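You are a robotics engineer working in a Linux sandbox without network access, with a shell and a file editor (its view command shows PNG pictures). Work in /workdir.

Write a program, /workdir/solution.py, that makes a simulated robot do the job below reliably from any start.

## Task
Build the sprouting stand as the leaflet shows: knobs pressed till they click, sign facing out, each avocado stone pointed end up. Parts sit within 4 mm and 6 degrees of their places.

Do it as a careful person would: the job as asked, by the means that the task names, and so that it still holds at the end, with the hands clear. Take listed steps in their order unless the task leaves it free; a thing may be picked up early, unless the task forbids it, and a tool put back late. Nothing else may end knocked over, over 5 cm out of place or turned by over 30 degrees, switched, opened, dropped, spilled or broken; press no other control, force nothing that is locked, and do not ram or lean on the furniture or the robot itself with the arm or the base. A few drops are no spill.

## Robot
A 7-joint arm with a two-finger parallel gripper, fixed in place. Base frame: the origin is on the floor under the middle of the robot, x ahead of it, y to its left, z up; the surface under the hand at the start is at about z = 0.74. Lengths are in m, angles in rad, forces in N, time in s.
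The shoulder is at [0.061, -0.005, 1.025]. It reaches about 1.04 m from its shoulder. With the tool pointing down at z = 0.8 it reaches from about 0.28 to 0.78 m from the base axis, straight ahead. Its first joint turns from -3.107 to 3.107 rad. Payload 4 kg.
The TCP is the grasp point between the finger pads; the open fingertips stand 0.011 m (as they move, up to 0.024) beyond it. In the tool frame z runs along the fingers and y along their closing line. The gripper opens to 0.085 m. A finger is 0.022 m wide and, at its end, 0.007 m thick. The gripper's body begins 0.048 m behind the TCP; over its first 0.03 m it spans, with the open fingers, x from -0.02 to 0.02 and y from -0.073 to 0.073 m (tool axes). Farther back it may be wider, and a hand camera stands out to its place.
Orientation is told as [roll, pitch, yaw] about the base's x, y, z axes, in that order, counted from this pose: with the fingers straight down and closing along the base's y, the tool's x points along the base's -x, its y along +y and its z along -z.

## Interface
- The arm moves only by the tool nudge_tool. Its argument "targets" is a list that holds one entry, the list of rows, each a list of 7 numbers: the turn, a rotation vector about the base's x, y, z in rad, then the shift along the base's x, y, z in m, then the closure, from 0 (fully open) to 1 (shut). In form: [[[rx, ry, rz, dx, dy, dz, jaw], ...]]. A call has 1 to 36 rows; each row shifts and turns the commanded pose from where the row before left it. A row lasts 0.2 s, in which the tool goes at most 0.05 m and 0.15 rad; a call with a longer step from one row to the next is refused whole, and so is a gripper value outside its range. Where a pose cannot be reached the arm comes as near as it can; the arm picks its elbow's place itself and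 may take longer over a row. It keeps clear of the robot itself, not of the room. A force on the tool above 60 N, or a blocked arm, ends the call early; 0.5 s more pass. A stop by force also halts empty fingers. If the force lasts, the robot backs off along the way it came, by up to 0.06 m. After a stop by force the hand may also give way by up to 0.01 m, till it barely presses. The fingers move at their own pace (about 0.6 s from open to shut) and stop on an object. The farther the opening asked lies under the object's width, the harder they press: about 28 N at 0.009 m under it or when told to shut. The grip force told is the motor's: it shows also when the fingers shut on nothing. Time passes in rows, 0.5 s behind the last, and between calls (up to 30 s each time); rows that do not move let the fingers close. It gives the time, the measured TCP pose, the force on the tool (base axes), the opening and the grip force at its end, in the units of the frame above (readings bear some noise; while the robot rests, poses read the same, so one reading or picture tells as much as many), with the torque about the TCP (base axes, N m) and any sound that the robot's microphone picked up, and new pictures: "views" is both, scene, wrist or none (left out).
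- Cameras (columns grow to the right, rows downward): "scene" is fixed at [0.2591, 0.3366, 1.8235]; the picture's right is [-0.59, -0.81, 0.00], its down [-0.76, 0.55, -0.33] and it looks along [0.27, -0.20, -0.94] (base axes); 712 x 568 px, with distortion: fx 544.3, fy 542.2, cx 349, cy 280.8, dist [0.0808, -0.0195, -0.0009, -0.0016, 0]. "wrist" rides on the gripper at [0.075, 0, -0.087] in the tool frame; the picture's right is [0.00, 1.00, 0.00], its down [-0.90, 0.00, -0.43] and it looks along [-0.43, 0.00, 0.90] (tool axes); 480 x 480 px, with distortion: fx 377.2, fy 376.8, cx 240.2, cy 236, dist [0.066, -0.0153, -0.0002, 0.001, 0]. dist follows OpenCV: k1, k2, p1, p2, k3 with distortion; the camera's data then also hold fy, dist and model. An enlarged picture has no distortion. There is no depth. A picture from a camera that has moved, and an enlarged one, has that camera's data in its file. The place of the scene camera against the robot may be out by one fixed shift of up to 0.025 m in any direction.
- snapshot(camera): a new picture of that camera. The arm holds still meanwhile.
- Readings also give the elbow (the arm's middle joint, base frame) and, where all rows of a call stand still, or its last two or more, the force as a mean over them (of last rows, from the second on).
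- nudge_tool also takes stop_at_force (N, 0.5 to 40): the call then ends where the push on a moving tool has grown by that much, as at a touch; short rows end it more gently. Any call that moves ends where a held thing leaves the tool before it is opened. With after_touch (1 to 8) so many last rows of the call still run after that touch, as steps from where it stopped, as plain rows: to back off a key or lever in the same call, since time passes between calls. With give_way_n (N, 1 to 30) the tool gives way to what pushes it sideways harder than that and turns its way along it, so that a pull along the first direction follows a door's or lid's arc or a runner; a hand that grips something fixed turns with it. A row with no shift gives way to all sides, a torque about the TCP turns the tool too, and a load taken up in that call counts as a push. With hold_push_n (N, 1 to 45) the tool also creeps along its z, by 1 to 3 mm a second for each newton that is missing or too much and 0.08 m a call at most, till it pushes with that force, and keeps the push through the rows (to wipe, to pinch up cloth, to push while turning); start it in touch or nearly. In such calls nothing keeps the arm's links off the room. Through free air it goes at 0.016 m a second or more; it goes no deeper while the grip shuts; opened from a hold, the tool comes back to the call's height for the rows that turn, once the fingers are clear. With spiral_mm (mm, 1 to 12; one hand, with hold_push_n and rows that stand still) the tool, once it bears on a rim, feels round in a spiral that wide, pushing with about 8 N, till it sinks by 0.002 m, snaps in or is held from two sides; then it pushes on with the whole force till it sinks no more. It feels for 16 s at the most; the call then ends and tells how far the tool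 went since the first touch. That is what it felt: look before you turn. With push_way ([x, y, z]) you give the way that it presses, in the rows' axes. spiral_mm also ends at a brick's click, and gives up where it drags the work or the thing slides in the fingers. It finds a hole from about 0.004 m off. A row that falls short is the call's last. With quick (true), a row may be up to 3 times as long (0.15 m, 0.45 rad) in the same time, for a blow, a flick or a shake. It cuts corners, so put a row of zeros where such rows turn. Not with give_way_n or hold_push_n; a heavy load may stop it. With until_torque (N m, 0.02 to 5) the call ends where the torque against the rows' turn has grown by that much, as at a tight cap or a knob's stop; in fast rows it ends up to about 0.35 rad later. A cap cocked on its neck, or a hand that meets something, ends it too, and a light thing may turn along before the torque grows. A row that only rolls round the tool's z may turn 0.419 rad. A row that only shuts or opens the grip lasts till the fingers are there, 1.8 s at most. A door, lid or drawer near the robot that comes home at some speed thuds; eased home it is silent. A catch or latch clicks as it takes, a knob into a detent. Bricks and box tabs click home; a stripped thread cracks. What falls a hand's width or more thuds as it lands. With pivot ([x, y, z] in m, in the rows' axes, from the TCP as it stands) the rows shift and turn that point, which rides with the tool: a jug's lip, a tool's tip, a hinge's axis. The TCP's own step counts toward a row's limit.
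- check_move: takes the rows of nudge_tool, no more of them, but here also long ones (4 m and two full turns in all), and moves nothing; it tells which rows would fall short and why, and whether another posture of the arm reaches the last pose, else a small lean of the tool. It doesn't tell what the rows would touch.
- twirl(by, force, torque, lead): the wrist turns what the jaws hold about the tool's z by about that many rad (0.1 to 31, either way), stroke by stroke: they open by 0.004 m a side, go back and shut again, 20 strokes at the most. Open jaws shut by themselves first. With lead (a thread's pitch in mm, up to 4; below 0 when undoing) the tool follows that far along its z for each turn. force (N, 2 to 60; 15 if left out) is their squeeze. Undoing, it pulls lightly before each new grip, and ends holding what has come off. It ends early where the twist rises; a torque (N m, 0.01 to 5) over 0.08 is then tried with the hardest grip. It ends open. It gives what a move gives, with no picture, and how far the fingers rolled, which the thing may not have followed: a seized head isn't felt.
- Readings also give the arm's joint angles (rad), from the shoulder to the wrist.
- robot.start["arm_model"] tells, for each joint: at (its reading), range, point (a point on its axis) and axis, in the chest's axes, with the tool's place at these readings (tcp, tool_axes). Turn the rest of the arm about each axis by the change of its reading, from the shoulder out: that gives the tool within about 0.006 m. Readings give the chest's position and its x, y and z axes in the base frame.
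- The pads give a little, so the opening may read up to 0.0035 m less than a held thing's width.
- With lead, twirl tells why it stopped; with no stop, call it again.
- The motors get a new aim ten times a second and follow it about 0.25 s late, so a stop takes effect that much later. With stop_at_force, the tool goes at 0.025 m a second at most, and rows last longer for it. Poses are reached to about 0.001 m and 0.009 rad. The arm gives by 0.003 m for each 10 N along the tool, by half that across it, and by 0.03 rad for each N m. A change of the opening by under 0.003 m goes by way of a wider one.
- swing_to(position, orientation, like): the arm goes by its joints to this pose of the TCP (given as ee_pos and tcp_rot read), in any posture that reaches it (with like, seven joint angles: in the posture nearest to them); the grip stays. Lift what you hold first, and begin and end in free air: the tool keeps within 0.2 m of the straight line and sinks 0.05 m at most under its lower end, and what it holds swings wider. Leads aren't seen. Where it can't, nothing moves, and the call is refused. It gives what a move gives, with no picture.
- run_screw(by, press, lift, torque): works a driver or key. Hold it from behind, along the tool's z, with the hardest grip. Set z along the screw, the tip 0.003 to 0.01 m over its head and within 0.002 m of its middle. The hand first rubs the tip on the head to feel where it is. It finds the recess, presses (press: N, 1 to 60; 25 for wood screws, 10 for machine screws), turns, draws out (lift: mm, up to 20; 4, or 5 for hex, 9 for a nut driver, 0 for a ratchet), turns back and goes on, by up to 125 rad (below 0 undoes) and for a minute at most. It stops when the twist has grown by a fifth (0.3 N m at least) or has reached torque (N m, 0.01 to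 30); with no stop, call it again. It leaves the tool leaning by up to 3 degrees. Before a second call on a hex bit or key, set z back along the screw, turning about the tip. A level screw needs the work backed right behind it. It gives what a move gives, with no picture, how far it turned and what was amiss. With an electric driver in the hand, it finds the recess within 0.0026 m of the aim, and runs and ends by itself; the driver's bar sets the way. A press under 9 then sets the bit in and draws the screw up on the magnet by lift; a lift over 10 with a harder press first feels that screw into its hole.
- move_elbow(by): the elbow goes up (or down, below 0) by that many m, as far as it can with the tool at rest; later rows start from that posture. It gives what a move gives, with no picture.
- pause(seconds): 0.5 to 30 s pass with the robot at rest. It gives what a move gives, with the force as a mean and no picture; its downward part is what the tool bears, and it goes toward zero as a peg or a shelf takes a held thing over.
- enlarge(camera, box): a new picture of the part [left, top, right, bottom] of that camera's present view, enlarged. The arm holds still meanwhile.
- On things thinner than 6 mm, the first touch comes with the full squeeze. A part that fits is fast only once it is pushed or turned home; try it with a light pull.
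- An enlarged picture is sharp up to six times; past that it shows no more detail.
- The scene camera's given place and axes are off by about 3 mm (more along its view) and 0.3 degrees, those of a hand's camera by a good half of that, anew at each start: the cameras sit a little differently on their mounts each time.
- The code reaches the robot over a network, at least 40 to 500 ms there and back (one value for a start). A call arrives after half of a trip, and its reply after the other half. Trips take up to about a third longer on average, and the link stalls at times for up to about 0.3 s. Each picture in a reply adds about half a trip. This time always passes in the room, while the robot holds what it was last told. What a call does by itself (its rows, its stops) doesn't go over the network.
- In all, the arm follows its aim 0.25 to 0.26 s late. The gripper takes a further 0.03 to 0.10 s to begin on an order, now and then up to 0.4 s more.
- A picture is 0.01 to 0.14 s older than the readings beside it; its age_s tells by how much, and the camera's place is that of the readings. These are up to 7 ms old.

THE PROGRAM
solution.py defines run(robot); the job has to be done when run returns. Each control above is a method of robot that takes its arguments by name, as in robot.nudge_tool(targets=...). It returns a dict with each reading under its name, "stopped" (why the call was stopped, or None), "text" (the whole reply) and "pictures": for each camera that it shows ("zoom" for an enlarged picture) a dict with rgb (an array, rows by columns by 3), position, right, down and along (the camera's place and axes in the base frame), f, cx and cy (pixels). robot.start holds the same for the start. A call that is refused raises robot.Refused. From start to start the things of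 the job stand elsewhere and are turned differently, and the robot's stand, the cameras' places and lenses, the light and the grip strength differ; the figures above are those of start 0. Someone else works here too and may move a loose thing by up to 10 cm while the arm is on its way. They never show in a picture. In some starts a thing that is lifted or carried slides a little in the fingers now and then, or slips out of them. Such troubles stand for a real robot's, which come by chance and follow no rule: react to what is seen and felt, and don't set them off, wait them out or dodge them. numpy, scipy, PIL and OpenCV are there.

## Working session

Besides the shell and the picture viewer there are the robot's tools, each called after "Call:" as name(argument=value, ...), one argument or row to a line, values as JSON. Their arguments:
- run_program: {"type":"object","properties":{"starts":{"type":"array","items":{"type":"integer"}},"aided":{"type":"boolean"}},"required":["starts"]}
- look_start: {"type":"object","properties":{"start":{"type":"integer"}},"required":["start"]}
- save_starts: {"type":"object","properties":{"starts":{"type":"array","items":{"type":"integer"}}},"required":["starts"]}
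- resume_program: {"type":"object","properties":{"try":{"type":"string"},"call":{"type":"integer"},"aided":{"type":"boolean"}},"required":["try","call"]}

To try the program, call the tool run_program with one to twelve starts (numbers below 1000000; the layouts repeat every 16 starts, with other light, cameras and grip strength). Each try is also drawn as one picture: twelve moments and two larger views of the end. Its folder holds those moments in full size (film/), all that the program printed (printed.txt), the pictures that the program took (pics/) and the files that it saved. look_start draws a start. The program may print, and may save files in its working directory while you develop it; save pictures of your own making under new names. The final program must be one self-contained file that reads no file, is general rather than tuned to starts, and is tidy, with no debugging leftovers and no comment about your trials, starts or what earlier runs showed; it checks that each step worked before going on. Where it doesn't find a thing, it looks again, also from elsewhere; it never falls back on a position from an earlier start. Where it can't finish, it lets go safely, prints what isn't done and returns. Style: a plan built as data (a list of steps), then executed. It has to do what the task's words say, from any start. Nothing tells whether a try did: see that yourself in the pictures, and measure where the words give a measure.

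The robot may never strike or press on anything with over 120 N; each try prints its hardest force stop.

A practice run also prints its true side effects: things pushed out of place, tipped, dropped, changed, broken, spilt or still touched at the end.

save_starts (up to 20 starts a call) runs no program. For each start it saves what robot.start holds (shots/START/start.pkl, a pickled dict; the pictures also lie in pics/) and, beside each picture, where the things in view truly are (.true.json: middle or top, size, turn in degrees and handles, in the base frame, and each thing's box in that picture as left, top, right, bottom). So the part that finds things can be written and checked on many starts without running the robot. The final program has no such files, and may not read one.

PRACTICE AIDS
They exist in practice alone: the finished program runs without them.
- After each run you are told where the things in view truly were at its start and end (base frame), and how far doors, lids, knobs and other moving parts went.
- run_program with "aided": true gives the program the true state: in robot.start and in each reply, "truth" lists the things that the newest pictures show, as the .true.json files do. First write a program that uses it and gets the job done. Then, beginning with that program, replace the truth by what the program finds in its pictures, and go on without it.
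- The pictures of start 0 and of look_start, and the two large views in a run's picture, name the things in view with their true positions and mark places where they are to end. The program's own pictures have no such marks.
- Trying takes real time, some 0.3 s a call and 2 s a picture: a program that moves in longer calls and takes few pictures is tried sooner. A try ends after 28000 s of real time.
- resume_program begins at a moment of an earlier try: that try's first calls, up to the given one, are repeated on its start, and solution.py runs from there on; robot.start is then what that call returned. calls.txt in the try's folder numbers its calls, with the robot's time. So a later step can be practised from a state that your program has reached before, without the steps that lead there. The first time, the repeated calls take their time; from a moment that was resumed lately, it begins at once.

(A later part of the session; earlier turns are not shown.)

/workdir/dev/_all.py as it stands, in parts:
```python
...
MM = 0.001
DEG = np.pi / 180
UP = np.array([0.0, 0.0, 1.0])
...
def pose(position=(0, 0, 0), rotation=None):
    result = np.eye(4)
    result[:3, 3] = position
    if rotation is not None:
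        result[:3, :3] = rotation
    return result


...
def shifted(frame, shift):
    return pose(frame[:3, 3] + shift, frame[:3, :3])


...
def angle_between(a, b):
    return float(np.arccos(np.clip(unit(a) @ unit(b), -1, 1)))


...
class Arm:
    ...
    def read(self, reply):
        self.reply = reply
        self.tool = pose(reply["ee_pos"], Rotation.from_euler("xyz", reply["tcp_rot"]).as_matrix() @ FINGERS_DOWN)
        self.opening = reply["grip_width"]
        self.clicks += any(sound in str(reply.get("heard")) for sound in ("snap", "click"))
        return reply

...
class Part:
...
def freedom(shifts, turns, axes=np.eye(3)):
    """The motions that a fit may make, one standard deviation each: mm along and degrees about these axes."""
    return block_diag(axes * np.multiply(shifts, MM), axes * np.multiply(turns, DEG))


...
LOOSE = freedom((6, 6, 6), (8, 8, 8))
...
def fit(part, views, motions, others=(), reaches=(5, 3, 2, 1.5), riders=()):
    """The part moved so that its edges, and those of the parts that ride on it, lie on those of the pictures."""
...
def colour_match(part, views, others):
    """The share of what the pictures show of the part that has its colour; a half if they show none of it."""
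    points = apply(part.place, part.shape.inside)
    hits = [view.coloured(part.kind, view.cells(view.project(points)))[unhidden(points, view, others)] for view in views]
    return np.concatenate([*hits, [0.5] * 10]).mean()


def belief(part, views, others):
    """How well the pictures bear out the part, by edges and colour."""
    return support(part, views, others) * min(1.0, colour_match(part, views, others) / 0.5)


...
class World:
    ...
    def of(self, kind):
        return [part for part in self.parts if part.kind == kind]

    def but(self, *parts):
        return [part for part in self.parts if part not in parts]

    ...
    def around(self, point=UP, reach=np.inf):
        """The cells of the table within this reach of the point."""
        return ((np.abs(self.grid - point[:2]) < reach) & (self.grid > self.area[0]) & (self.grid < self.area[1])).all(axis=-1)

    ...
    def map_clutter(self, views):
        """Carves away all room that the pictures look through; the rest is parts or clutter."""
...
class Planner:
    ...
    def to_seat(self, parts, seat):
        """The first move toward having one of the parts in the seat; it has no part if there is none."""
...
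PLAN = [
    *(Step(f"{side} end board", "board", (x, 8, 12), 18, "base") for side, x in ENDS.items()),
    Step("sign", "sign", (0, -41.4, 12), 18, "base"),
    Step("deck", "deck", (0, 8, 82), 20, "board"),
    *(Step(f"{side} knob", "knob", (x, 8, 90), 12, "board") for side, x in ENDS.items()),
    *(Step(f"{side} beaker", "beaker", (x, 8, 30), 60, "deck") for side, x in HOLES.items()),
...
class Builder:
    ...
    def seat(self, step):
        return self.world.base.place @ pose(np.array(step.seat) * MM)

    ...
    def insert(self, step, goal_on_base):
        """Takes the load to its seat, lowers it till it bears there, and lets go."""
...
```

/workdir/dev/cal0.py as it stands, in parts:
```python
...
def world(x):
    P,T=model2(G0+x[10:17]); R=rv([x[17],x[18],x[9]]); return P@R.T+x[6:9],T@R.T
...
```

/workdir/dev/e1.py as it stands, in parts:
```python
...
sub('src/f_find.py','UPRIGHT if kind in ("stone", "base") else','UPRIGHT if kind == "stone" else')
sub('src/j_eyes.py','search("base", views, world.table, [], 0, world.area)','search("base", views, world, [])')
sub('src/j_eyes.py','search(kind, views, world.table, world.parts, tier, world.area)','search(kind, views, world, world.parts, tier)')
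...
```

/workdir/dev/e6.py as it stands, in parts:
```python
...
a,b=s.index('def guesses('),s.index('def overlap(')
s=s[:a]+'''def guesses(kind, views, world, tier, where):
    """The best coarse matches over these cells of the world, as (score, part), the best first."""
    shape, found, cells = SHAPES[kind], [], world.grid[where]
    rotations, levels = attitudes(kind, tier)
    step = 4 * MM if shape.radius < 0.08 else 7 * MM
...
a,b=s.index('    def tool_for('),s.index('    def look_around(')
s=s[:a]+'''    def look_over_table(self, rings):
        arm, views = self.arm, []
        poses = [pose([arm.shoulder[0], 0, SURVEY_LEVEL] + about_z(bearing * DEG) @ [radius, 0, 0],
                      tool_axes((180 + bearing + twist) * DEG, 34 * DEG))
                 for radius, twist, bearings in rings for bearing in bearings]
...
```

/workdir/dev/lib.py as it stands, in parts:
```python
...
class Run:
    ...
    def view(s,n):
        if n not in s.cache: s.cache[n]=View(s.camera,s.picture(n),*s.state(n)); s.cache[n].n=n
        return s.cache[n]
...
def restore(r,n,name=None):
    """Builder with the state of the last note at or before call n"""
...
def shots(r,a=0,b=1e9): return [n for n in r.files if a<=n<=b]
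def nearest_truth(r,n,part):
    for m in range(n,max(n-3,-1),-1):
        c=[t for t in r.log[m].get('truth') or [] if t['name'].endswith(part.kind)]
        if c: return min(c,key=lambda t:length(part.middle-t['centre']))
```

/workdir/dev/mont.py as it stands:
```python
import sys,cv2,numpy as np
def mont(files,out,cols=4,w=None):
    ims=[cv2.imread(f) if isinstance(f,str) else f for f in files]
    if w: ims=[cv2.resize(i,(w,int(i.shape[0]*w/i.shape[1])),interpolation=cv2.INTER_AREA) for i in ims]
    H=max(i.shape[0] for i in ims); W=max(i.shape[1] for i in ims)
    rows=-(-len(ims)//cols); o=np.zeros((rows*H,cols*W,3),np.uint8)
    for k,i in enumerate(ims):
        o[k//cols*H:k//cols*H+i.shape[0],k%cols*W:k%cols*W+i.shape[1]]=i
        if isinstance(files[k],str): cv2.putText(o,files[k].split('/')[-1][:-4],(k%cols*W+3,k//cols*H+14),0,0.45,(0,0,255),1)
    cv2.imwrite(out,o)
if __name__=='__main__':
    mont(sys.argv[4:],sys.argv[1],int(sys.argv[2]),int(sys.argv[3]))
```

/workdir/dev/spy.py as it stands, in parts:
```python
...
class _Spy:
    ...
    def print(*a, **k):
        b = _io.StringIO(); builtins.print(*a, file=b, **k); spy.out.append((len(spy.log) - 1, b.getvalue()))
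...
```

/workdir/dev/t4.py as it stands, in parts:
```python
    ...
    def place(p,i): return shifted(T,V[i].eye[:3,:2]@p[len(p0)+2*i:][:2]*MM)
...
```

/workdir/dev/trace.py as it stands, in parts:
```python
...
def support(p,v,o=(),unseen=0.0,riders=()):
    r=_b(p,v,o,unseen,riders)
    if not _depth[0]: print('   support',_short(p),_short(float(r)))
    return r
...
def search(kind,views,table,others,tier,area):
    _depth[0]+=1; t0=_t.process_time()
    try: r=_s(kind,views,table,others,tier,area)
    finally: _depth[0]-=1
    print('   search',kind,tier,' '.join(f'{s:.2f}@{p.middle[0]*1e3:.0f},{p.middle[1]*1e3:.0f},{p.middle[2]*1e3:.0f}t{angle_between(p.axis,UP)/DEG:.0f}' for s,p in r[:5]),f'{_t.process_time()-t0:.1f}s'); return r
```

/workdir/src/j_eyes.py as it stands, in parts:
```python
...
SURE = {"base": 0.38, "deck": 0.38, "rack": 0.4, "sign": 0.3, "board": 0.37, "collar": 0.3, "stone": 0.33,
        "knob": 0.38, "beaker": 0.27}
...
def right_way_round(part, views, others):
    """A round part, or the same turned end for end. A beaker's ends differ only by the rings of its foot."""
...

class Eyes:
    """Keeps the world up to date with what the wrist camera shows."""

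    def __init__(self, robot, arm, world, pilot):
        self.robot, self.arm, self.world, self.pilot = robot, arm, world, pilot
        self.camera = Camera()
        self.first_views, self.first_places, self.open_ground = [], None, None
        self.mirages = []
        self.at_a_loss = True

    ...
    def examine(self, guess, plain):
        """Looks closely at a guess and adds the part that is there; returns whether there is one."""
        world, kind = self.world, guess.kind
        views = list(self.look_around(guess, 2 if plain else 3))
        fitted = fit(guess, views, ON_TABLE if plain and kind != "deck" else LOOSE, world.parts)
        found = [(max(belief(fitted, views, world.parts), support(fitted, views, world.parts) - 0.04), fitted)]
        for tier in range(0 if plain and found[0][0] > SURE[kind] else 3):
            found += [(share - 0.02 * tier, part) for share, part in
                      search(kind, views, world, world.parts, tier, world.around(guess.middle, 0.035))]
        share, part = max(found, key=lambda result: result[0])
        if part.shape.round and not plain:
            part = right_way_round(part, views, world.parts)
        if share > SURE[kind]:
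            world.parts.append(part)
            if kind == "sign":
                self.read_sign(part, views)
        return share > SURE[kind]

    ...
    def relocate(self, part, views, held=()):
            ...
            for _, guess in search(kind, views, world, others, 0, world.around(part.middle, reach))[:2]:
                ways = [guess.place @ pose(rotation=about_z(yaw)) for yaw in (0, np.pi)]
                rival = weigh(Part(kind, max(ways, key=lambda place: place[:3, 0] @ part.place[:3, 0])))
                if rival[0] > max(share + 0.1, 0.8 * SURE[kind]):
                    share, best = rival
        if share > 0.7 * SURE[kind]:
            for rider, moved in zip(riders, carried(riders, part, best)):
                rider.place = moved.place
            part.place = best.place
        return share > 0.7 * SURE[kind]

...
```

```bash
cd /workdir/dev; export OMP_NUM_THREADS=1 OPENBLAS_NUM_THREADS=1; cat > q40.py <<'E'
from lib import *
r=Run('030_start127')
last=None
for n,e in enumerate(r.log[:150]):
    for t in e.get('truth') or []:
        if 'deck' in t['name'] or 'rest' in t['name']:
            s=(t['name'],t['centre'],t['yaw'],t['size'])
            print(n,s)
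print({t['name'] for e in r.log for t in (e.get('truth') or [])})
E
timeout 300 python q40.py; cat ../src/c_shapes.py | sed -n 95,155p; cat ../src/f_find.py
```

```text
0 ('holed deck', [0.685, 0.225, 0.758], -90.0, [0.272, 0.058, 0.008])
1 ('holed deck', [0.685, 0.225, 0.758], -90.0, [0.272, 0.058, 0.008])
2 ('holed deck', [0.685, 0.225, 0.758], -90.0, [0.272, 0.058, 0.008])
3 ('holed deck', [0.685, 0.225, 0.758], -90.0, [0.272, 0.058, 0.008])
4 ('holed deck', [0.685, 0.225, 0.758], -90.0, [0.272, 0.058, 0.008])
5 ('holed deck', [0.685, 0.225, 0.758], -90.0, [0.272, 0.058, 0.008])
6 ('holed deck', [0.685, 0.225, 0.758], -90.0, [0.272, 0.058, 0.008])
7 ('holed deck', [0.685, 0.225, 0.758], -90.0, [0.272, 0.058, 0.008])
8 ('holed deck', [0.685, 0.225, 0.758], -90.0, [0.272, 0.058, 0.008])
9 ('holed deck', [0.685, 0.225, 0.758], -90.0, [0.272, 0.058, 0.008])
10 ('holed deck', [0.685, 0.225, 0.758], -90.0, [0.272, 0.058, 0.008])
11 ('holed deck', [0.685, 0.225, 0.758], -90.0, [0.272, 0.058, 0.008])
12 ('holed deck', [0.685, 0.225, 0.758], -90.0, [0.272, 0.058, 0.008])
13 ('holed deck', [0.685, 0.225, 0.758], -90.0, [0.272, 0.058, 0.008])
14 ('holed deck', [0.685, 0.225, 0.758], -90.0, [0.272, 0.058, 0.008])
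15 ('holed deck', [0.685, 0.225, 0.758], -90.0, [0.272, 0.058, 0.008])
16 ('holed deck', [0.685, 0.225, 0.758], -90.0, [0.272, 0.058, 0.008])
17 ('holed deck', [0.685, 0.225, 0.758], -90.0, [0.272, 0.058, 0.008])
18 ('holed deck', [0.685, 0.225, 0.758], -90.0, [0.272, 0.058, 0.008])
19 ('holed deck', [0.685, 0.225, 0.758], -90.0, [0.272, 0.058, 0.008])
20 ('holed deck', [0.685, 0.225, 0.758], -90.0, [0.272, 0.058, 0.008])
21 ('holed deck', [0.685, 0.225, 0.758], -90.0, [0.272, 0.058, 0.008])
22 ('holed deck', [0.685, 0.225, 0.758], -90.0, [0.272, 0.058, 0.008])
23 ('holed deck', [0.685, 0.225, 0.758], -90.0, [0.272, 0.058, 0.008])
24 ('holed deck', [0.685, 0.225, 0.758], -90.0, [0.272, 0.058, 0.008])
25 ('holed deck', [0.685, 0.225, 0.758], -90.0, [0.272, 0.058, 0.008])
26 ('holed deck', [0.685, 0.225, 0.758], -90.0, [0.272, 0.058, 0.008])
27 ('holed deck', [0.685, 0.225, 0.758], -90.0, [0.272, 0.058, 0.008])
28 ('holed deck', [0.685, 0.225, 0.758], -90.0, [0.272, 0.058, 0.008])
29 ('holed deck', [0.685, 0.225, 0.758], -90.0, [0.272, 0.058, 0.008])
30 ('holed deck', [0.685, 0.225, 0.758], -90.0, [0.272, 0.058, 0.008])
31 ('holed deck', [0.685, 0.225, 0.758], -90.0, [0.272, 0.058, 0.008])
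32 ('holed deck', [0.685, 0.225, 0.758], -90.0, [0.272, 0.058, 0.008])
33 ('holed deck', [0.685, 0.225, 0.758], -90.0, [0.272, 0.058, 0.008])
34 ('holed deck', [0.685, 0.225, 0.758], -90.0, [0.272, 0.058, 0.008])
35 ('holed deck', [0.685, 0.225, 0.758], -90.0, [0.272, 0.058, 0.008])
36 ('holed deck', [0.685, 0.225, 0.758], -90.0, [0.272, 0.058, 0.008])
37 ('holed deck', [0.685, 0.225, 0.758], -90.0, [0.272, 0.058, 0.008])
38 ('holed deck', [0.685, 0.225, 0.758], -90.0, [0.272, 0.058, 0.008])
39 ('holed deck', [0.685, 0.225, 0.758], -90.0, [0.272, 0.058, 0.008])
40 ('holed deck', [0.685, 0.225, 0.758], -90.0, [0.272, 0.058, 0.008])
41 ('holed deck', [0.685, 0.225, 0.758], -90.0, [0.272, 0.058, 0.008])
42 ('holed deck', [0.685, 0.225, 0.758], -90.0, [0.272, 0.058, 0.008])
43 ('holed deck', [0.685, 0.225, 0.758], -90.0, [0.272, 0.058, 0.008])
44 ('holed deck', [0.685, 0.225, 0.758], -90.0, [0.272, 0.058, 0.008])
45 ('holed deck', [0.685, 0.225, 0.758], -90.0, [0.272, 0.058, 0.008])
46 ('holed deck', [0.685, 0.225, 0.758], -90.0, [0.272, 0.058, 0.008])
47 ('holed deck', [0.685, 0.225, 0.758], -90.0, [0.272, 0.058, 0.008])
48 ('holed deck', [0.685, 0.225, 0.758], -90.0, [0.272, 0.058, 0.008])
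49 ('holed deck', [0.685, 0.225, 0.758], -90.0, [0.272, 0.058, 0.008])
50 ('holed deck', [0.685, 0.225, 0.758], -90.0, [0.272, 0.058, 0.008])
51 ('holed deck', [0.685, 0.225, 0.758], -90.0, [0.272, 0.058, 0.008])
52 ('holed deck', [0.685, 0.225, 0.758], -90.0, [0.272, 0.058, 0.008])
53 ('holed deck', [0.685, 0.225, 0.758], -90.0, [0.272, 0.058, 0.008])
54 ('holed deck', [0.685, 0.225, 0.758], -90.0, [0.272, 0.058, 0.008])
55 ('holed deck', [0.685, 0.225, 0.758], -90.0, [0.272, 0.058, 0.008])
56 ('holed deck', [0.685, 0.225, 0.758], -90.0, [0.272, 0.058, 0.008])
57 ('holed deck', [0.685, 0.225, 0.758], -90.0, [0.272, 0.058, 0.008])
58 ('holed deck', [0.685, 0.225, 0.758], -90.0, [0.272, 0.058, 0.008])
59 ('holed deck', [0.685, 0.225, 0.758], -90.0, [0.272, 0.058, 0.008])
60 ('holed deck', [0.685, 0.225, 0.758], -90.0, [0.272, 0.058, 0.008])
61 ('holed deck', [0.685, 0.225, 0.758], -90.0, [0.272, 0.058, 0.008])
62 ('holed deck', [0.685, 0.225, 0.758], -90.0, [0.272, 0.058, 0.008])
63 ('holed deck', [0.685, 0.225, 0.758], -90.0, [0.272, 0.058, 0.008])
64 ('holed deck', [0.685, 0.225, 0.758], -90.0, [0.272, 0.058, 0.008])
65 ('holed deck', [0.685, 0.225, 0.758], -90.0, [0.272, 0.058, 0.008])
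66 ('holed deck', [0.685, 0.225, 0.758], -90.0, [0.272, 0.058, 0.008])
67 ('holed deck', [0.685, 0.225, 0.758], -90.0, [0.272, 0.058, 0.008])
68 ('holed deck', [0.685, 0.225, 0.758], -90.0, [0.272, 0.058, 0.008])
69 ('holed deck', [0.685, 0.225, 0.758], -90.0, [0.272, 0.058, 0.008])
70 ('holed deck', [0.685, 0.225, 0.758], -90.0, [0.272, 0.058, 0.008])
71 ('holed deck', [0.685, 0.225, 0.758], -90.0, [0.272, 0.058, 0.008])
72 ('holed deck', [0.685, 0.225, 0.758], -90.0, [0.272, 0.058, 0.008])
73 ('holed deck', [0.685, 0.225, 0.758], -90.0, [0.272, 0.058, 0.008])
74 ('holed deck', [0.685, 0.225, 0.758], -90.0, [0.272, 0.058, 0.008])
75 ('holed deck', [0.685, 0.225, 0.758], -90.0, [0.272, 0.058, 0.008])
76 ('holed deck', [0.685, 0.225, 0.758], -90.0, [0.272, 0.058, 0.008])
77 ('holed deck', [0.685, 0.225, 0.758], -90.0, [0.272, 0.058, 0.008])
78 ('holed deck', [0.685, 0.225, 0.758], -90.0, [0.272, 0.058, 0.008])
79 ('holed deck', [0.685, 0.225, 0.758], -90.0, [0.272, 0.058, 0.008])
80 ('holed deck', [0.685, 0.225, 0.758], -90.0, [0.272, 0.058, 0.008])
81 ('holed deck', [0.685, 0.225, 0.758], -90.0, [0.272, 0.058, 0.008])
82 ('holed deck', [0.685, 0.225, 0.758], -90.0, [0.272, 0.058, 0.008])
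83 ('holed deck', [0.685, 0.225, 0.758], -90.0, [0.272, 0.058, 0.008])
84 ('holed deck', [0.685, 0.225, 0.758], -90.0, [0.272, 0.058, 0.008])
85 ('holed deck', [0.685, 0.225, 0.758], -90.0, [0.272, 0.058, 0.008])
86 ('holed deck', [0.685, 0.225, 0.758], -90.0, [0.272, 0.058, 0.008])
87 ('holed deck', [0.685, 0.225, 0.758], -90.0, [0.272, 0.058, 0.008])
88 ('holed deck', [0.685, 0.225, 0.758], -90.0, [0.272, 0.058, 0.008])
89 ('holed deck', [0.685, 0.225, 0.758], -90.0, [0.272, 0.058, 0.008])
90 ('holed deck', [0.685, 0.225, 0.758], -90.0, [0.272, 0.058, 0.008])
91 ('holed deck', [0.685, 0.225, 0.758], -90.0, [0.272, 0.058, 0.008])
92 ('holed deck', [0.685, 0.225, 0.758], -90.0, [0.272, 0.058, 0.008])
93 ('holed deck', [0.685, 0.225, 0.758], -90.0, [0.272, 0.058, 0.008])
94 ('holed deck', [0.685, 0.225, 0.758], -90.0, [0.272, 0.058, 0.008])
95 ('holed deck', [0.685, 0.225, 0.758], -90.0, [0.272, 0.058, 0.008])
96 ('holed deck', [0.685, 0.225, 0.758], -90.0, [0.272, 0.058, 0.008])
97 ('holed deck', [0.685, 0.225, 0.758], -90.0, [0.272, 0.058, 0.008])
98 ('holed deck', [0.685, 0.225, 0.758], -90.0, [0.272, 0.058, 0.008])
99 ('holed deck', [0.685, 0.225, 0.758], -90.0, [0.272, 0.058, 0.008])
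100 ('holed deck', [0.685, 0.225, 0.758], -90.0, [0.272, 0.058, 0.008])
101 ('holed deck', [0.685, 0.225, 0.758], -90.0, [0.272, 0.058, 0.008])
102 ('holed deck', [0.685, 0.225, 0.758], -90.0, [0.272, 0.058, 0.008])
103 ('holed deck', [0.685, 0.225, 0.758], -90.0, [0.272, 0.058, 0.008])
104 ('holed deck', [0.685, 0.225, 0.758], -90.0, [0.272, 0.058, 0.008])
105 ('holed deck', [0.685, 0.225, 0.758], -90.0, [0.272, 0.058, 0.008])
106 ('holed deck', [0.685, 0.225, 0.758], -90.0, [0.272, 0.058, 0.008])
107 ('holed deck', [0.685, 0.225, 0.758], -90.0, [0.272, 0.058, 0.008])
108 ('holed deck', [0.685, 0.225, 0.758], -90.0, [0.272, 0.058, 0.008])
109 ('holed deck', [0.685, 0.225, 0.758], -90.0, [0.272, 0.058, 0.008])
110 ('holed deck', [0.685, 0.225, 0.758], -90.0, [0.272, 0.058, 0.008])
111 ('holed deck', [0.685, 0.225, 0.758], -90.0, [0.272, 0.058, 0.008])
112 ('holed deck', [0.685, 0.225, 0.758], -90.0, [0.272, 0.058, 0.008])
113 ('holed deck', [0.685, 0.225, 0.758], -90.0, [0.272, 0.058, 0.008])
114 ('holed deck', [0.685, 0.225, 0.758], -90.0, [0.272, 0.058, 0.008])
115 ('holed deck', [0.685, 0.225, 0.758], -90.0, [0.272, 0.058, 0.008])
116 ('holed deck', [0.685, 0.225, 0.758], -90.0, [0.272, 0.058, 0.008])
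117 ('holed deck', [0.685, 0.225, 0.758], -90.0, [0.272, 0.058, 0.008])
118 ('holed deck', [0.685, 0.225, 0.758], -90.0, [0.272, 0.058, 0.008])
119 ('holed deck', [0.685, 0.225, 0.758], -90.0, [0.272, 0.058, 0.008])
120 ('holed deck', [0.685, 0.225, 0.758], -90.0, [0.272, 0.058, 0.008])
121 ('holed deck', [0.685, 0.225, 0.758], -90.0, [0.272, 0.058, 0.008])
122 ('holed deck', [0.685, 0.225, 0.758], -90.0, [0.272, 0.058, 0.008])
123 ('holed deck', [0.685, 0.225, 0.758], -90.0, [0.272, 0.058, 0.008])
124 ('holed deck', [0.685, 0.225, 0.758], -90.0, [0.272, 0.058, 0.008])
125 ('holed deck', [0.685, 0.225, 0.758], -90.0, [0.272, 0.058, 0.008])
126 ('holed deck', [0.685, 0.225, 0.758], -90.0, [0.272, 0.058, 0.008])
127 ('holed deck', [0.685, 0.225, 0.758], -90.0, [0.272, 0.058, 0.008])
128 ('holed deck', [0.685, 0.226, 0.783], -90.0, [0.272, 0.058, 0.008])
129 ('holed deck', [0.683, 0.225, 0.866], -90.0, [0.272, 0.058, 0.008])
130 ('holed deck', [0.509, 0.204, 0.864], -130.0, [0.272, 0.058, 0.008])
131 ('holed deck', [0.492, 0.247, 0.866], 158.0, [0.272, 0.058, 0.008])
132 ('holed deck', [0.578, 0.298, 0.866], 91.0, [0.272, 0.058, 0.008])
133 ('holed deck', [0.578, 0.298, 0.866], 91.0, [0.272, 0.058, 0.008])
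134 ('holed deck', [0.578, 0.298, 0.866], 91.0, [0.272, 0.058, 0.008])
135 ('holed deck', [0.577, 0.299, 0.849], 91.0, [0.272, 0.058, 0.008])
136 ('holed deck', [0.58, 0.296, 0.834], 90.0, [0.272, 0.058, 0.008])
137 ('holed deck', [0.589, 0.29, 0.806], 90.0, [0.272, 0.058, 0.008])
138 ('holed deck', [0.589, 0.29, 0.806], 90.0, [0.272, 0.058, 0.008])
139 ('holed deck', [0.589, 0.29, 0.806], 90.0, [0.272, 0.058, 0.008])
140 ('holed deck', [0.589, 0.29, 0.806], 90.0, [0.272, 0.058, 0.008])
141 ('holed deck', [0.589, 0.29, 0.806], 90.0, [0.272, 0.058, 0.008])
142 ('holed deck', [0.589, 0.29, 0.806], 90.0, [0.272, 0.058, 0.008])
143 ('holed deck', [0.589, 0.29, 0.806], 90.0, [0.272, 0.058, 0.008])
144 ('holed deck', [0.589, 0.29, 0.806], 90.0, [0.272, 0.058, 0.008])
145 ('holed deck', [0.589, 0.29, 0.806], 90.0, [0.272, 0.058, 0.008])
146 ('holed deck', [0.589, 0.29, 0.806], 90.0, [0.272, 0.058, 0.008])
147 ('holed deck', [0.589, 0.29, 0.806], 90.0, [0.272, 0.058, 0.008])
148 ('holed deck', [0.589, 0.29, 0.806], 90.0, [0.272, 0.058, 0.008])
149 ('holed deck', [0.589, 0.29, 0.806], 90.0, [0.272, 0.058, 0.008])
{'avocado stone', 'wooden knob', 'holed deck', 'sprouting collar', 'slotted oak base', 'chalk sign', 'clear beaker', 'end board'}

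    def distance(self, points):
        result = reduce(np.minimum, (body.distance(points) for body in self.bodies))
        return reduce(np.maximum, (0.02 * MM - hollow.distance(points) for hollow in self.hollows), result)

    def hides(self, points, eye):
        """Which of the points have this shape on their line of sight (all in the shape's own frame)."""
        sight = unit(eye - points) + 1e-9
        ends = (self.middle + np.array([[[-0.5]], [[0.5]]]) * self.size - points) / sight
        enter, leave = np.maximum(ends.min(axis=0).max(axis=1), 0), ends.max(axis=0).min(axis=1)
        hidden = (leave > enter) & (not self.clear)
        steps = enter[hidden, None] + (leave - enter)[hidden, None] * np.linspace(0.14, 0.98, 12) ** 2
        rays = points[hidden, None] + sight[hidden, None] * steps[..., None]
        hidden[hidden] = (self.distance(rays) < -0.04 * MM).any(axis=1)
        return hidden

    def edges(self, eye, spacing):
        """Points and tangents of the edges that the eye sees (all in the shape's own frame)."""
        pieces = [solid.edges(eye, spacing) for solid in (*self.bodies, *self.hollows)]
        points, tangents = (np.vstack(arrays) for arrays in zip(*pieces))
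        seen = ~self.hides(points, eye) & (self.distance(points) < 0.1 * MM)
        return points[seen], tangents[seen]


SHAPES = {
    "base": Shape([Block((0, 0), (284, 112), (0, 30))],
                  [Block((x, 8), (14, 60), (12, 30)) for x in (-120, 120)] + [Block((0, -41.4), (85, 8), (12, 30))]),
    "board": Shape([Block((0, 0), (9.8, 55.8), (0, 70)), Lathe([(3.9, 70), (3.9, 87.3), (2.6, 90)], creases=[0, 2])]),
    "sign": Shape([Block((0, 0), (80, 4), (0, 58))]),
    "deck": Shape([Block((0, 0), (272, 58), (0, 8))],
                  [Lathe([(4.8, 0), (4.8, 8)], (x, 0)) for x in (-120, 120)]
                  + [Lathe([(23.1, 0), (23.1, 8)], (x, 0)) for x in (-72, 0, 72)]),
    "knob": Shape([Lathe([(8.9, 0), (10.85, 3), (10.85, 15), (8, 20.4)], creases=[0, 3])],
                  [Lathe([(5.8, 0), (4.5, 3)], creases=[0])]),
    "beaker": Shape([Lathe([(20.5, 0), (21.8, 3), (21.8, 92)], creases=[1, 2]),
                     Lathe([(19.55, 91.9), (19.55, 92)], creases=[1])], clear=True),
    "beaker's foot": Shape([Lathe([(20.5, 0), (21.8, 3)]), Lathe([(19.55, 5.6), (19.55, 5.8)], creases=[1])], clear=True),
    "collar": Shape([Lathe([(18.8, 0), (18.8, 8.2)]), Lathe([(26.4, 8.2), (27, 20)])],
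                    [Lathe([(12.45, 0), (12.45, 8)], creases=[0]), Lathe([(12.45, 8), (23.4, 20)])]),
    "stone": Shape([Lathe([(5, 0), (8.6, 1.2), (12.9, 4), (16.2, 8), (18.3, 13), (19, 18), (18.5, 23), (16.9, 28),
                           (14.5, 33), (11.1, 38), (7, 42), (3.3, 44.8), (0.8, 46)], creases=[])]),
    "rack": Shape([Block((0, 0), (143, 110), (0, 17))],
                  [Block((x, 0), (14, 60), (5, 17)) for x in (1.7, 51.7)] + [Block((-50.1, 0), (8, 85), (5, 17))]),
}


HAND_BLOCKS = [Block((0, 0), (40, 90), (-92, -48)), Block((0, 0), (76, 76), (-200, -92)),
               Block((0, 0), (90, 90), (-350, -200)), Block((80, 0), (34, 34), (-117, -80)),
               Block((55, 0), (47, 90), (-170, -131)), Block((-46, 0), (22, 34), (-120, -75))]


def finger_blocks(opening):
    """The fingers as boxes in the tool frame, the two pads first."""
    half, tip = opening / 2 / MM, fingertip(opening) / MM
    sizes = [(half + 3.5, (22, 7), (tip - 38, tip)), (half + 10.3, (16, 6.5), (tip - 38, tip - 5)),
             (half + 12, (28, 24), (tip - 46, tip - 36)), (half + 16, (28, 32), (tip - 55, tip - 43))]
    for share in (0.17, 0.5, 0.83):
        height = tip - 48 - share * (27 + tip)
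        sizes += [(half + 26 + share * (36 - half), (28, 16), (height - 8, height + 8)),
                  (half + 10 + share * (5 - half), (38, 14), (height - 11, height + 4))]
    return [Block((0, side * y), size, heights) for y, size, heights in sizes for side in (-1, 1)]


# ---------------------------------------------------------------- finding parts

WORK_AREA = np.array([[0.15, -0.42], [1.02, 0.82]])
FIXTURE_HEIGHT = 14 * MM
LANDINGS = np.array([0, 14, 30, 90, 122]) * MM  # the tops of table, fixtures, base, deck and seated beakers
LYING = {"board": [about_y(np.pi / 2)], "sign": [turn([np.pi / 2, 0, 0])], "knob": [about_y(120 * DEG), about_y(88 * DEG)],
         "beaker": [about_y(np.pi / 2)], "collar": [about_y(62 * DEG), about_y(np.pi / 2)],
         "stone": [about_y(116 * DEG)]}


def yawed(shape, rotations):
    """These rotations at all headings, in steps that suit the shape's size."""
    count = int(np.clip(shape.radius / (1.1 * MM), 12, 90))
    return [about_z(yaw) @ rotation for rotation in rotations
            for yaw in np.arange(1 if shape.round and abs(rotation[2, 2]) > 0.999 else count) * 2 * np.pi / count]


def attitudes(kind, tier):
    """Rotations and heights over the table to try: as laid out (tier 0), fallen flat (1), fallen anyhow (2)."""
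    shape = SHAPES[kind]
    if tier == 0:
        levels = {"board": [5], "sign": [5], "deck": [2, 13], "stone": [0, 4]}.get(kind, [0])
        rotations = yawed(shape, [np.eye(3)])
        return rotations[:len(rotations) if kind in ("base", "rack") else (len(rotations) + 1) // 2], np.array(levels) * MM
    flat = [np.eye(3)] + LYING.get(kind, []) + [about_y(np.pi)] * shape.round
    if tier == 1:
        return yawed(shape, flat), LANDINGS
    if shape.round:
        return yawed(shape, [about_y(angle * DEG) for angle in range(0, 181, 18)]), LANDINGS
    tilts = [turn(np.eye(3)[axis] * angle * DEG) for axis in (0, 1) for angle in (-72, -54, -36, -18, 18, 36, 54, 72)]
    tilts = tilts[1:7] + [about_y(angle * DEG) for angle in (-18, -9, 9, 18)] if kind == "deck" else tilts
    return yawed(shape, [tilt @ flat[-1] for tilt in tilts]), LANDINGS[:3]


def sighted_share(test, points, views):
    """For sets of points (last axis but one), the share of their sightings that pass test(view, cells)."""
    hits = sightings = 0
    for view in views:
        cells = view.cells(view.project(points))
        hits, sightings = hits + test(view, cells).sum(axis=-1), sightings + view.free[cells].sum(axis=-1)
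    return hits / np.maximum(sightings, 0.6 * points.shape[-2])


def colour_share(kind, points, views):
    return sighted_share(lambda view, cells: view.coloured(kind, cells), points, views)


def edge_share(part, shifts, views):
    """How well the edges of the part, shifted by each of these, meet edges in the pictures."""
    total, weight = np.zeros(len(shifts)), np.zeros(len(shifts))
    for view in views:
        spacing = max(part.shape.radius / 6, 3 * MM)
        points, tangents = part.shape.edges(apply(inverse(part.place), view.eye[:3, 3]), spacing)
        points, tangents = apply(part.place, points), tangents @ part.place[:3, :3].T
        way = view.project(points + MM * tangents) - view.project(points)
        sizes = np.minimum(np.linalg.norm(way, axis=1) * view.pixel_size(part.middle) / MM, 1)
        bins = np.round(np.arctan2(way[:, 0], -way[:, 1]) * 8 / np.pi).astype(int) % 8
        rows, columns = view.cells(view.project(points + shifts[:, None]))
        total += view.edge_maps[bins, rows, columns] @ sizes / (sizes.sum() + 1e-6)
        weight += view.free[rows, columns] @ sizes / (sizes.sum() + 1e-6)
    return total / (weight + 0.5) / 100


def table_area(views, table):
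    """The work area, cut down to the table between its front edge and the wall."""
    grid = np.mgrid[0.1:WORK_AREA[1, 0] + 0.05:0.005, -0.3:0.6:0.01, table:table + 1].reshape(3, -1, 90).transpose(1, 2, 0)
    on_table = grid[colour_share("table", grid, views) > 0.2, 0, 0]
    return np.array([[on_table.min() + 0.01, WORK_AREA[0, 1]], [on_table.max() - 0.025, WORK_AREA[1, 1]]])


def best_shifts(part, shifts, views):
    """The part at those of the shifts that suit the pictures best, as (score, part)."""
    found = []
    for count, least in ((5, 0.25), (20, 0.45)):
        scores = colour_share(part.kind, apply(part.place, part.shape.inside[:count]) + shifts[:, None], views)
        shifts, scores = shifts[scores > least], scores[scores > least] * (0.1 if part.shape.clear else 0.5)
    if len(shifts):
        middle = shifts.mean(axis=0)
        scores = scores + edge_share(Part(part.kind, shifted(part.place, middle)), shifts - middle, views)
        for _ in range(3):
            best = scores.argmax()
            found.append((scores[best], Part(part.kind, shifted(part.place, shifts[best]))))
            scores[np.linalg.norm((shifts - shifts[best]) * [1, 1, 1.6], axis=1) < 0.02] = -1
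    return found


def guesses(kind, views, world, tier, where):
    """The best coarse matches over these cells of the world, as (score, part), the best first."""
    shape, found, cells = SHAPES[kind], [], world.grid[where]
    rotations, levels = attitudes(kind, tier)
    step = 4 * MM if shape.radius < 0.08 else 7 * MM
    around = np.mgrid[-1:2, -1:2, 0:1].reshape(3, -1).T * min(shape.size[:2].max() / 2.5, 0.026)
    tile = np.mgrid[-0.07:0.0699:step, -0.07:0.0699:step, 0:1].reshape(3, -1).T
    footing = world.footing(shape.radius)
    for corner in product(*(np.arange(ends.min(), ends.max(), 0.14) for ends in cells.T if len(ends))):
        centre = np.array([*np.add(corner, 0.07), world.table])
        seeing = [view for view in views if view.shows(centre + tile[::37]).mean() > 0.15]
        seeing = sorted(seeing, key=lambda view: -view.shows(centre + tile[::37]).mean())[:4]
        spots = np.vstack([tile[(where & (footing > level))[world.cells(centre + tile)]] + UP * level for level in levels])
        if seeing:
            spots = spots[np.any([colour_share(kind, centre + spots[:, None] + around + UP * height, seeing) > 0.06
                                  for height in (0.005, shape.middle[2])], axis=0)]
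        for rotation in rotations if seeing and len(spots) else ():
            place = pose(centre - rotation @ shape.middle, rotation)
            found += best_shifts(Part(kind, raised(place, world.table - apply(place, shape.hull)[:, 2].min())), spots, seeing)
    return sorted(found, key=lambda guess: -guess[0])


def overlap(part, other, share=0.08):
    """Whether more than this share of the part would be inside the other."""
    if length(part.middle - other.middle) > part.shape.radius + other.shape.radius:
        return False
    if part.kind == other.kind and length(part.middle - other.middle) < 0.8 * part.shape.size.min():
        return True
    if other.shape.clear and abs((part.middle - other.middle) @ other.axis) > 0.4 * other.shape.size[2]:
        return False
    return (other.distance(apply(part.place, part.shape.inside)) < -2.5 * MM).mean() > share


def colour_match(part, views, others):
    """The share of what the pictures show of the part that has its colour; a half if they show none of it."""
    points = apply(part.place, part.shape.inside)
    hits = [view.coloured(part.kind, view.cells(view.project(points)))[unhidden(points, view, others)] for view in views]
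    return np.concatenate([*hits, [0.5] * 10]).mean()


def belief(part, views, others):
    """How well the pictures bear out the part, by edges and colour."""
    return support(part, views, others) * min(1.0, colour_match(part, views, others) / 0.5)


def search(kind, views, world, others, tier, where):
    """Fitted candidates that leave the known parts their room, as (belief, part), the best first."""
    tried, results = [], []
    for score, guess in guesses(kind, views, world, tier, where):
        near = [other for other in tried if length(other.middle - guess.middle) < 0.015]
        if (len(near) >= (2, 8, 12)[tier] or any(overlap(guess, other, 0.35) for other in others)
                or any(length(turn_of(other.place[:3, :3].T @ guess.place[:3, :3])) < 0.3 for other in near)):
            continue
        if len(tried) >= (12, 30, 40)[tier] or score < 0.12:
            break
        tried.append(guess)
        seeing = [view for view in views if view.shows(apply(guess.place, guess.shape.inside)).mean() > 0.3]
        motions = LOOSE if tier or kind == "deck" else UPRIGHT if kind == "stone" else ON_TABLE
        part = fit(guess, seeing, motions, others, (7, 5, 3, 2, 1.5))
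        if world.area[0, 0] + 0.01 < part.middle[0] < world.area[1, 0]:
            results.append((belief(part, seeing, others), part))
    kept = []
    for share, part in sorted(results, key=lambda result: -result[0]):
        if not any(overlap(part, other) for other in [*others, *(other for _, other in kept)]):
            kept.append((share, part))
    return kept
```

```bash
cd /workdir/dev; export OMP_NUM_THREADS=1 OPENBLAS_NUM_THREADS=1; cat trace.py | head -80; cat > q41.py <<'E'
from lib import *
import re
from multiprocessing import Pool
def job(d):
    r=Run(d.split('/')[-1]); out=[]
    txt=open(d+'/out.txt').read()
    m=re.search(r'\[(\d+)\]\s+relocate deck\S+ .*?\[v(\d+)\]',txt)
    m2=re.search(r'\[(\d+)\] examine deck',txt)
    if not m: return d+' none'
    n=int(m.group(2)); b=restore(r,n); w=b.world; deck=w.of('deck')[0]
    t=nearest_truth(r,n,deck); ax=deck.place[:3,0]; deck.place=shifted(deck.place,ax*round((np.array(t['centre'])-deck.middle)@ax/.072)*.072)
    others=w.but(deck); k=int(m2.group(1))
    for name,ns in (('survey',shots(r,1,24)),('exam',shots(r,k+1,k+20)[:2]),('hover',[n])):
        V=[r.view(x) for x in ns]; s=[]
        for dx in (0,-.072,.072):
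            p=fit(Part('deck',deck.place@pose([dx,0,0])),V,freedom((5,5,2),(2,2,4)),others,(7,5,3,2,1.5)); s.append('%.2f/%.2f'%(support(p,V,others),colour_match(p,V,others)))
        out.append(name+' '+' '.join(s))
    return d[-12:]+' '+' | '.join(out)
ds=sorted(glob.glob('/workdir/runs/0[23][09]_start1*'))
with Pool(4) as P:
    for l in P.imap(job,ds): print(l)
E
nproc; timeout 550 python q41.py
```

```text
# ---- dev tracing
import time as _t, copy as _copy
NOTES=[]
np.set_printoptions(precision=1,suppress=True,linewidth=170)
def _short(x):
    if isinstance(x,Part): return f"{x.kind}({x.middle[0]*1e3:.1f},{x.middle[1]*1e3:.1f},{x.middle[2]*1e3:.1f} y{heading(x.place)/DEG:.1f} t{angle_between(x.axis,UP)/DEG:.1f})"
    if isinstance(x,Step): return x.name
    if isinstance(x,Move): return f"Move({x.cost:.1f} {_short(x.part)} w{x.grip.width} lean{np.arctan2(x.hold[2,0],-x.hold[2,2])/DEG:.0f}{f'r{x.grip.roll}x{x.grip.x}' if x.grip.roll or x.grip.x else ''})" if x.part else 'None'
    if isinstance(x,View): return f"v{x.n}"
    if isinstance(x,(list,tuple)): return '['+' '.join(_short(y) for y in x[:3])+('..' if len(x)>3 else '')+']'
    if isinstance(x,np.ndarray): return str(x[:3,3]*1e3) if x.shape==(4,4) else '#'
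    if isinstance(x,float): return f'{x:.2f}'
    return str(x)[:20]
def _wrap(owner,name,after=False,state=False):
    f=getattr(owner,name) if not isinstance(owner,dict) else owner[name]
    def g(*a,**k):
        args=a if isinstance(owner,dict) else a[1:]
        txt=' '.join(_short(x) for x in args); t0=_t.process_time()
        if state: NOTES.append((name,len(SPY.log)-1,_state(a[0]),txt))
        if not after: print(name,txt)
        r=f(*a,**k)
        if after: print(' ',name,txt,'->',_short(r),' '.join(_short(x) for x in args[:1] if isinstance(x,Part) and _short(x) not in txt),f'{_t.process_time()-t0:.1f}s')
        return r
    if isinstance(owner,dict): owner[name]=g
    else: setattr(owner,name,g)
def _state(o):
    w=o.world; e=getattr(o,'eyes',o); ld=e.pilot.load
    return dict(parts=[(p.kind,p.place.copy(),PLAN.index(p.step) if p.step else None) for p in w.parts],mount=e.camera.mount.copy(),grey=e.camera.grey,table=w.table,area=w.area,load=ld and (ld.kind,ld.place.copy()))
_snap=Eyes.snap
def _snap2(s):
    v=_snap(s); v.n=len(SPY.log)-1; return v
Eyes.snap=_snap2
for _n in ('work_on','pick_up','insert','set_down','press','look_over_stand','free_hand'): _wrap(Builder,_n,state=True)
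for _n in ('inspect','aim_at'): _wrap(Builder,_n,True,True)
for _n in ('survey','examine','review','find_all'): _wrap(Eyes,_n,state=True)
for _n in ('relocate','read_sign'): _wrap(Eyes,_n,True,True)
_ml=Eyes.measure_load
def _ml2(s,v):
    if s.pilot.load is None: return []
    NOTES.append(('measure_load',len(SPY.log)-1,_state(s),''))
    b=Part(s.pilot.load.kind,v.tool@s.pilot.load.place); _depth[0]+=1; r=_ml(s,v); _depth[0]-=1
    print('  load',_short(r[0]),'shift',v.tool[:3,:3].T@(r[0].middle-b.middle)*1e3,'turn',v.tool[:3,:3].T@turn_of(r[0].place@inverse(b.place))/DEG,'support %.2f'%_b(r[0],[v])); return r
Eyes.measure_load=_ml2
_b=support; _depth=[0]
def support(p,v,o=(),unseen=0.0,riders=()):
    r=_b(p,v,o,unseen,riders)
    if not _depth[0]: print('   support',_short(p),_short(float(r)))
    return r
_s=search
def search(kind,views,table,others,tier,area):
    _depth[0]+=1; t0=_t.process_time()
    try: r=_s(kind,views,table,others,tier,area)
    finally: _depth[0]-=1
    print('   search',kind,tier,' '.join(f'{s:.2f}@{p.middle[0]*1e3:.0f},{p.middle[1]*1e3:.0f},{p.middle[2]*1e3:.0f}t{angle_between(p.axis,UP)/DEG:.0f}' for s,p in r[:5]),f'{_t.process_time()-t0:.1f}s'); return r
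1
029_start115 survey 0.53/0.98 0.33/0.66 0.35/0.67 | exam 0.55/0.96 0.43/0.79 0.40/0.73 | hover 0.61/0.91 0.53/0.90 0.55/0.77
029_start116 survey 0.56/0.98 0.38/0.69 0.37/0.68 | exam 0.63/0.96 0.47/0.80 0.46/0.74 | hover 0.60/0.91 0.50/0.88 0.54/0.84
029_start117 survey 0.56/0.98 0.36/0.69 0.34/0.67 | exam 0.63/0.96 0.50/0.80 0.48/0.75 | hover 0.63/0.91 0.52/0.88 0.53/0.82
029_start118 survey 0.50/0.98 0.32/0.66 0.31/0.67 | exam 0.63/0.96 0.42/0.70 0.47/0.77 | hover 0.60/0.91 0.52/0.88 0.53/0.84
029_start119 survey 0.55/0.98 0.37/0.68 0.37/0.75 | exam 0.60/0.96 0.40/0.73 0.44/0.77 | hover 0.61/0.91 0.54/0.88 0.53/0.87
029_start120 survey 0.56/0.98 0.37/0.69 0.38/0.72 | exam 0.63/0.96 0.50/0.84 0.47/0.77 | hover 0.62/0.92 0.56/0.90 0.55/0.82
029_start121 survey 0.53/0.98 0.35/0.70 0.31/0.67 | exam 0.59/0.96 0.38/0.71 0.38/0.68 | hover 0.61/0.91 0.51/0.88 0.55/0.82
029_start122 survey 0.55/0.98 0.36/0.67 0.35/0.71 | exam 0.65/0.96 0.49/0.78 0.45/0.78 | hover 0.61/0.91 0.50/0.88 0.52/0.82
029_start123 survey 0.57/0.98 0.37/0.69 0.38/0.70 | exam 0.64/0.96 0.49/0.79 0.47/0.76 | hover 0.65/0.92 0.62/0.90 0.56/0.87
029_start124 survey 0.57/0.98 0.36/0.67 0.39/0.72 | exam 0.63/0.96 0.44/0.76 0.47/0.76 | hover 0.60/0.92 0.49/0.85 0.50/0.80
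029_start125 survey 0.54/0.98 0.35/0.64 0.37/0.67 | exam 0.61/0.96 0.41/0.71 0.46/0.78 | hover 0.61/0.92 0.49/0.87 0.53/0.82
029_start126 survey 0.57/0.98 0.37/0.69 0.36/0.69 | exam 0.57/0.96 0.41/0.79 0.42/0.76 | hover 0.61/0.91 0.51/0.88 0.53/0.82
030_start105 survey 0.48/0.98 0.31/0.70 0.29/0.67 | exam 0.59/0.96 0.44/0.74 0.42/0.75 | hover 0.54/0.91 0.45/0.88 0.48/0.82
030_start112 survey 0.57/0.98 0.38/0.67 0.41/0.76 | exam 0.60/0.96 0.40/0.67 0.50/0.87 | hover 0.61/0.91 0.49/0.88 0.51/0.78
030_start123 survey 0.58/0.98 0.38/0.69 0.37/0.71 | exam 0.62/0.96 0.46/0.79 0.46/0.76 | hover 0.65/0.92 0.63/0.90 0.56/0.87
030_start127 survey 0.56/0.98 0.35/0.70 0.37/0.68 | exam 0.62/0.96 0.51/0.89 0.42/0.68 | hover 0.63/0.91 0.60/0.88 0.47/0.86
030_start128 survey 0.59/0.98 0.38/0.68 0.43/0.75 | exam 0.63/0.96 0.42/0.75 0.48/0.84 | hover 0.62/0.91 0.51/0.88 0.54/0.81
030_start129 survey 0.55/0.98 0.37/0.69 0.36/0.70 | exam 0.62/0.96 0.46/0.74 0.45/0.77 | hover 0.63/0.91 0.52/0.88 0.53/0.82
030_start130 survey 0.55/0.98 0.34/0.67 0.37/0.73 | exam 0.63/0.96 0.44/0.75 0.44/0.77 | hover 0.60/0.92 0.51/0.85 0.50/0.80
030_start131 survey 0.56/0.98 0.34/0.67 0.37/0.68 | exam 0.67/0.96 0.49/0.79 0.50/0.77 | hover 0.69/0.92 0.61/0.90 0.61/0.82
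030_start132 survey 0.60/0.98 0.40/0.68 0.39/0.68 | exam 0.68/0.96 0.54/0.83 0.48/0.73 | hover 0.65/0.91 0.53/0.88 0.58/0.84
030_start133 survey 0.57/0.98 0.37/0.70 0.35/0.66 | exam 0.61/0.96 0.44/0.72 0.48/0.77 | hover 0.62/0.91 0.51/0.88 0.54/0.82
030_start134 survey 0.53/0.98 0.34/0.67 0.32/0.67 | exam 0.60/0.96 0.40/0.70 0.44/0.78 | hover 0.62/0.91 0.51/0.88 0.55/0.84
030_start135 survey 0.54/0.98 0.35/0.65 0.36/0.76 | exam 0.59/0.96 0.39/0.73 0.42/0.77 | hover 0.60/0.92 0.50/0.87 0.51/0.80
```

```bash
cd /workdir; export OMP_NUM_THREADS=1 OPENBLAS_NUM_THREADS=1; python - <<'E'
import sys; sys.path.insert(0,'dev'); from sub import sub
sub('src/j_eyes.py','''class Eyes:
''','''def at_right_hole(deck, views, others):
    """The deck, or the same some holes further on: as they are all alike, it fits fairly well there too."""
    def evidence(way):
        return support(way, views, others) * colour_match(way, views, others) + 0.02 * (way is deck)

    return max(deck, *(fit(Part("deck", deck.place @ pose([x * MM, 0, 0])), views, LOOSE, others, (7, 5, 3, 2, 1.5))
                       for x in (-144, -72, 72, 144)), key=evidence)


class Eyes:
''')
sub('src/j_eyes.py','''            part = right_way_round(part, views, world.parts)
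        if share > SURE[kind]:
''','''            part = right_way_round(part, views, world.parts)
        if kind == "deck":
            part = at_right_hole(part, views, world.parts)
            share = max(share, belief(part, views, world.parts))
        if share > SURE[kind]:
''')
sub('src/j_eyes.py','''            part.place = best.place
        return share''','''            part.place = (at_right_hole(best, views, others) if kind == "deck" else best).place
        return share''')
E
cd dev; cat > q42.py <<'E'
from lib import *
import re
def job(d):
    r=Run(d.split('/')[-1]); out=[]
    txt=open(d+'/out.txt').read()
    m=re.search(r'\[(\d+)\]\s+relocate deck\S+ .*?\[v(\d+)\]',txt)
    m2=re.search(r'\[(\d+)\] examine deck',txt)
    if not m: return d+' none'
    n=int(m.group(2)); b=restore(r,n); w=b.world; deck=w.of('deck')[0]
    t=nearest_truth(r,n,deck); ax=deck.place[:3,0]; deck.place=shifted(deck.place,ax*round((np.array(t['centre'])-deck.middle)@ax/.072)*.072)
    others=w.but(deck); k=int(m2.group(1))
    for name,ns in (('exam',shots(r,k+1,k+20)[:2]),('hover',[n])):
        V=[r.view(x) for x in ns]; s=[]
        for dx in (0,-.072,.072):
            p=fit(Part('deck',deck.place@pose([dx,0,0])),V,freedom((5,5,2),(2,2,4)),others,(7,5,3,2,1.5))
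            q=at_right_hole(p,V,others); s.append('%.0f'%((q.middle-deck.middle)@ax*1e3))
        out.append(name+' '+' '.join(s))
    return d[-12:]+' '+' | '.join(out)
for d in sorted(glob.glob('/workdir/runs/0[23][0789]_start*')):
    if int(d.split('/')[-1][:3])>=27: print(job(d),flush=True)
r=Run('030_start127'); b=restore(r,165,'examine'); V=[r.view(n) for n in shots(r,166,172)]
p=fit(Part('deck',pose([.5886,.2183,.7969])),[],LOOSE)
for s,p in search('deck',[r.view(n) for n in shots(r,142,165)],b.world,b.world.parts,2,b.world.around([.589,.22,.8],.02))[:1]:
    p=fit(p,V,LOOSE,b.world.parts); q=at_right_hole(p,V,b.world.parts); print(p.middle*1e3,q.middle*1e3,angle_between(q.axis,UP)/DEG,belief(q,V,b.world.parts))
    b.world.map_clutter([r.view(n) for n in shots(r,142,165)])
    b.world.parts.append(q); b.world.map_clutter([r.view(n) for n in shots(r,142,165)])
    print(b.planner.to_seat([q],b.seat(PLAN[3])))
E
timeout 570 python q42.py
```

```text
027_start100 exam -0 -0 -0 | hover 0 0 0
027_start101 exam 0 0 0 | hover 0 0 0
027_start102 exam 0 0 0 | hover -0 -0 -0
/027_start87 exam 0 0 0 | hover 1 1 1
/027_start92 exam 0 -0 -0 | hover 0 0 0
/027_start93 exam -0 -0 -0 | hover -0 -0 -0
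/027_start94 exam -0 -0 -0 | hover -0 -0 -0
/027_start95 exam -0 0 -0 | hover -0 -0 -0
/027_start96 exam -0 -0 -0 | hover 0 0 0
/027_start97 exam -0 -0 -0 | hover 1 1 1
/027_start98 exam 0 -0 0 | hover 0 0 0
/027_start99 exam 0 0 0 | hover -1 -1 -1
028_start103 exam 0 0 0 | hover 1 1 1
028_start104 exam -0 -0 -0 | hover -0 -0 -0
028_start105 exam -0 -71 72 | hover -0 -0 0
028_start106 exam -0 0 0 | hover -1 -1 -1
028_start107 exam -1 -1 -1 | hover 0 0 0
028_start108 exam -0 -0 -0 | hover 0 0 0
028_start109 exam -0 -0 0 | hover -0 -0 -0
028_start110 exam -0 -0 -0 | hover 0 0 0
028_start111 exam -0 -0 -0 | hover 0 0 0
028_start112 exam 0 -0 0 | hover -0 -0 -0
028_start113 exam 0 0 0 | hover -0 -0 -0
028_start114 exam -0 -0 -0 | hover 0 0 0
029_start115 exam 0 -0 0 | hover 0 0 0
029_start116 exam -0 -0 0 | hover 0 0 0
029_start117 exam -0 0 0 | hover -0 -0 -0
029_start118 exam 0 -0 -0 | hover -1 -1 -1
029_start119 exam 0 0 0 | hover -0 -0 -0
029_start120 exam -0 -0 -0 | hover -0 -0 -0
029_start121 exam -0 -0 -0 | hover 1 1 1
029_start122 exam -0 -0 -0 | hover 0 0 0
029_start123 exam 0 0 0 | hover 0 0 0
029_start124 exam 0 -0 0 | hover 0 0 0
029_start125 exam 0 0 0 | hover -0 -0 -0
029_start126 exam -0 -0 -0 | hover -0 -0 -0
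030_start105 exam 0 0 0 | hover -0 -0 -0
030_start112 exam -0 0 -0 | hover 0 0 0
030_start123 exam 0 0 0 | hover 0 0 0
030_start127 exam 0 0 0 | hover -0 -0 -0
030_start128 exam 0 0 0 | hover 0 0 0
030_start129 exam -0 -0 0 | hover -0 -0 -0
030_start130 exam 0 0 0 | hover 0 0 0
030_start131 exam 0 0 0 | hover -0 -0 -0
030_start132 exam -0 -0 -0 | hover -0 -0 -0
030_start133 exam 0 0 0 | hover -1 -1 -1
030_start134 exam 0 0 0 | hover -0 -0 -0
030_start135 exam 0 0 0 | hover 1 1 1
[588.16 218.12 797.78] [588.7  289.69 805.73] 38.059332134822284 0.6077581658264134
Move(cost=np.float64(2.9155944570333565), part=Part(kind='deck', place=array([[-0.01,  0.79,  0.61,  0.59],
       [-0.99,  0.06, -0.09,  0.29],
       [-0.11, -0.61,  0.79,  0.8 ],
       [ 0.  ,  0.  ,  0.  ,  1.  ]]), step=None), grip=Grip(width=58, heights=(2, 6), turn=0.0, tip=0.0, roll=16, x=0, shoulder=-inf, cost=0.7901234567901234), hold=array([[-1.  ,  0.  , -0.09,  0.  ],
       [-0.02,  0.96,  0.27, -0.  ],
       [ 0.08,  0.28, -0.96,  0.01],
       [ 0.  ,  0.  ,  0.  ,  1.  ]]), start=array([[-0.01,  0.79,  0.61,  0.59],
       [-0.99,  0.06, -0.09,  0.29],
       [-0.11, -0.61,  0.79,  0.8 ],
       [ 0.  ,  0.  ,  0.  ,  1.  ]]), goal=array([[-0.02, -1.  ,  0.  ,  0.58],
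       [ 1.  , -0.02,  0.  ,  0.23],
       [ 0.  ,  0.  ,  1.  ,  0.82],
       [ 0.  ,  0.  ,  0.  ,  1.  ]]))
```

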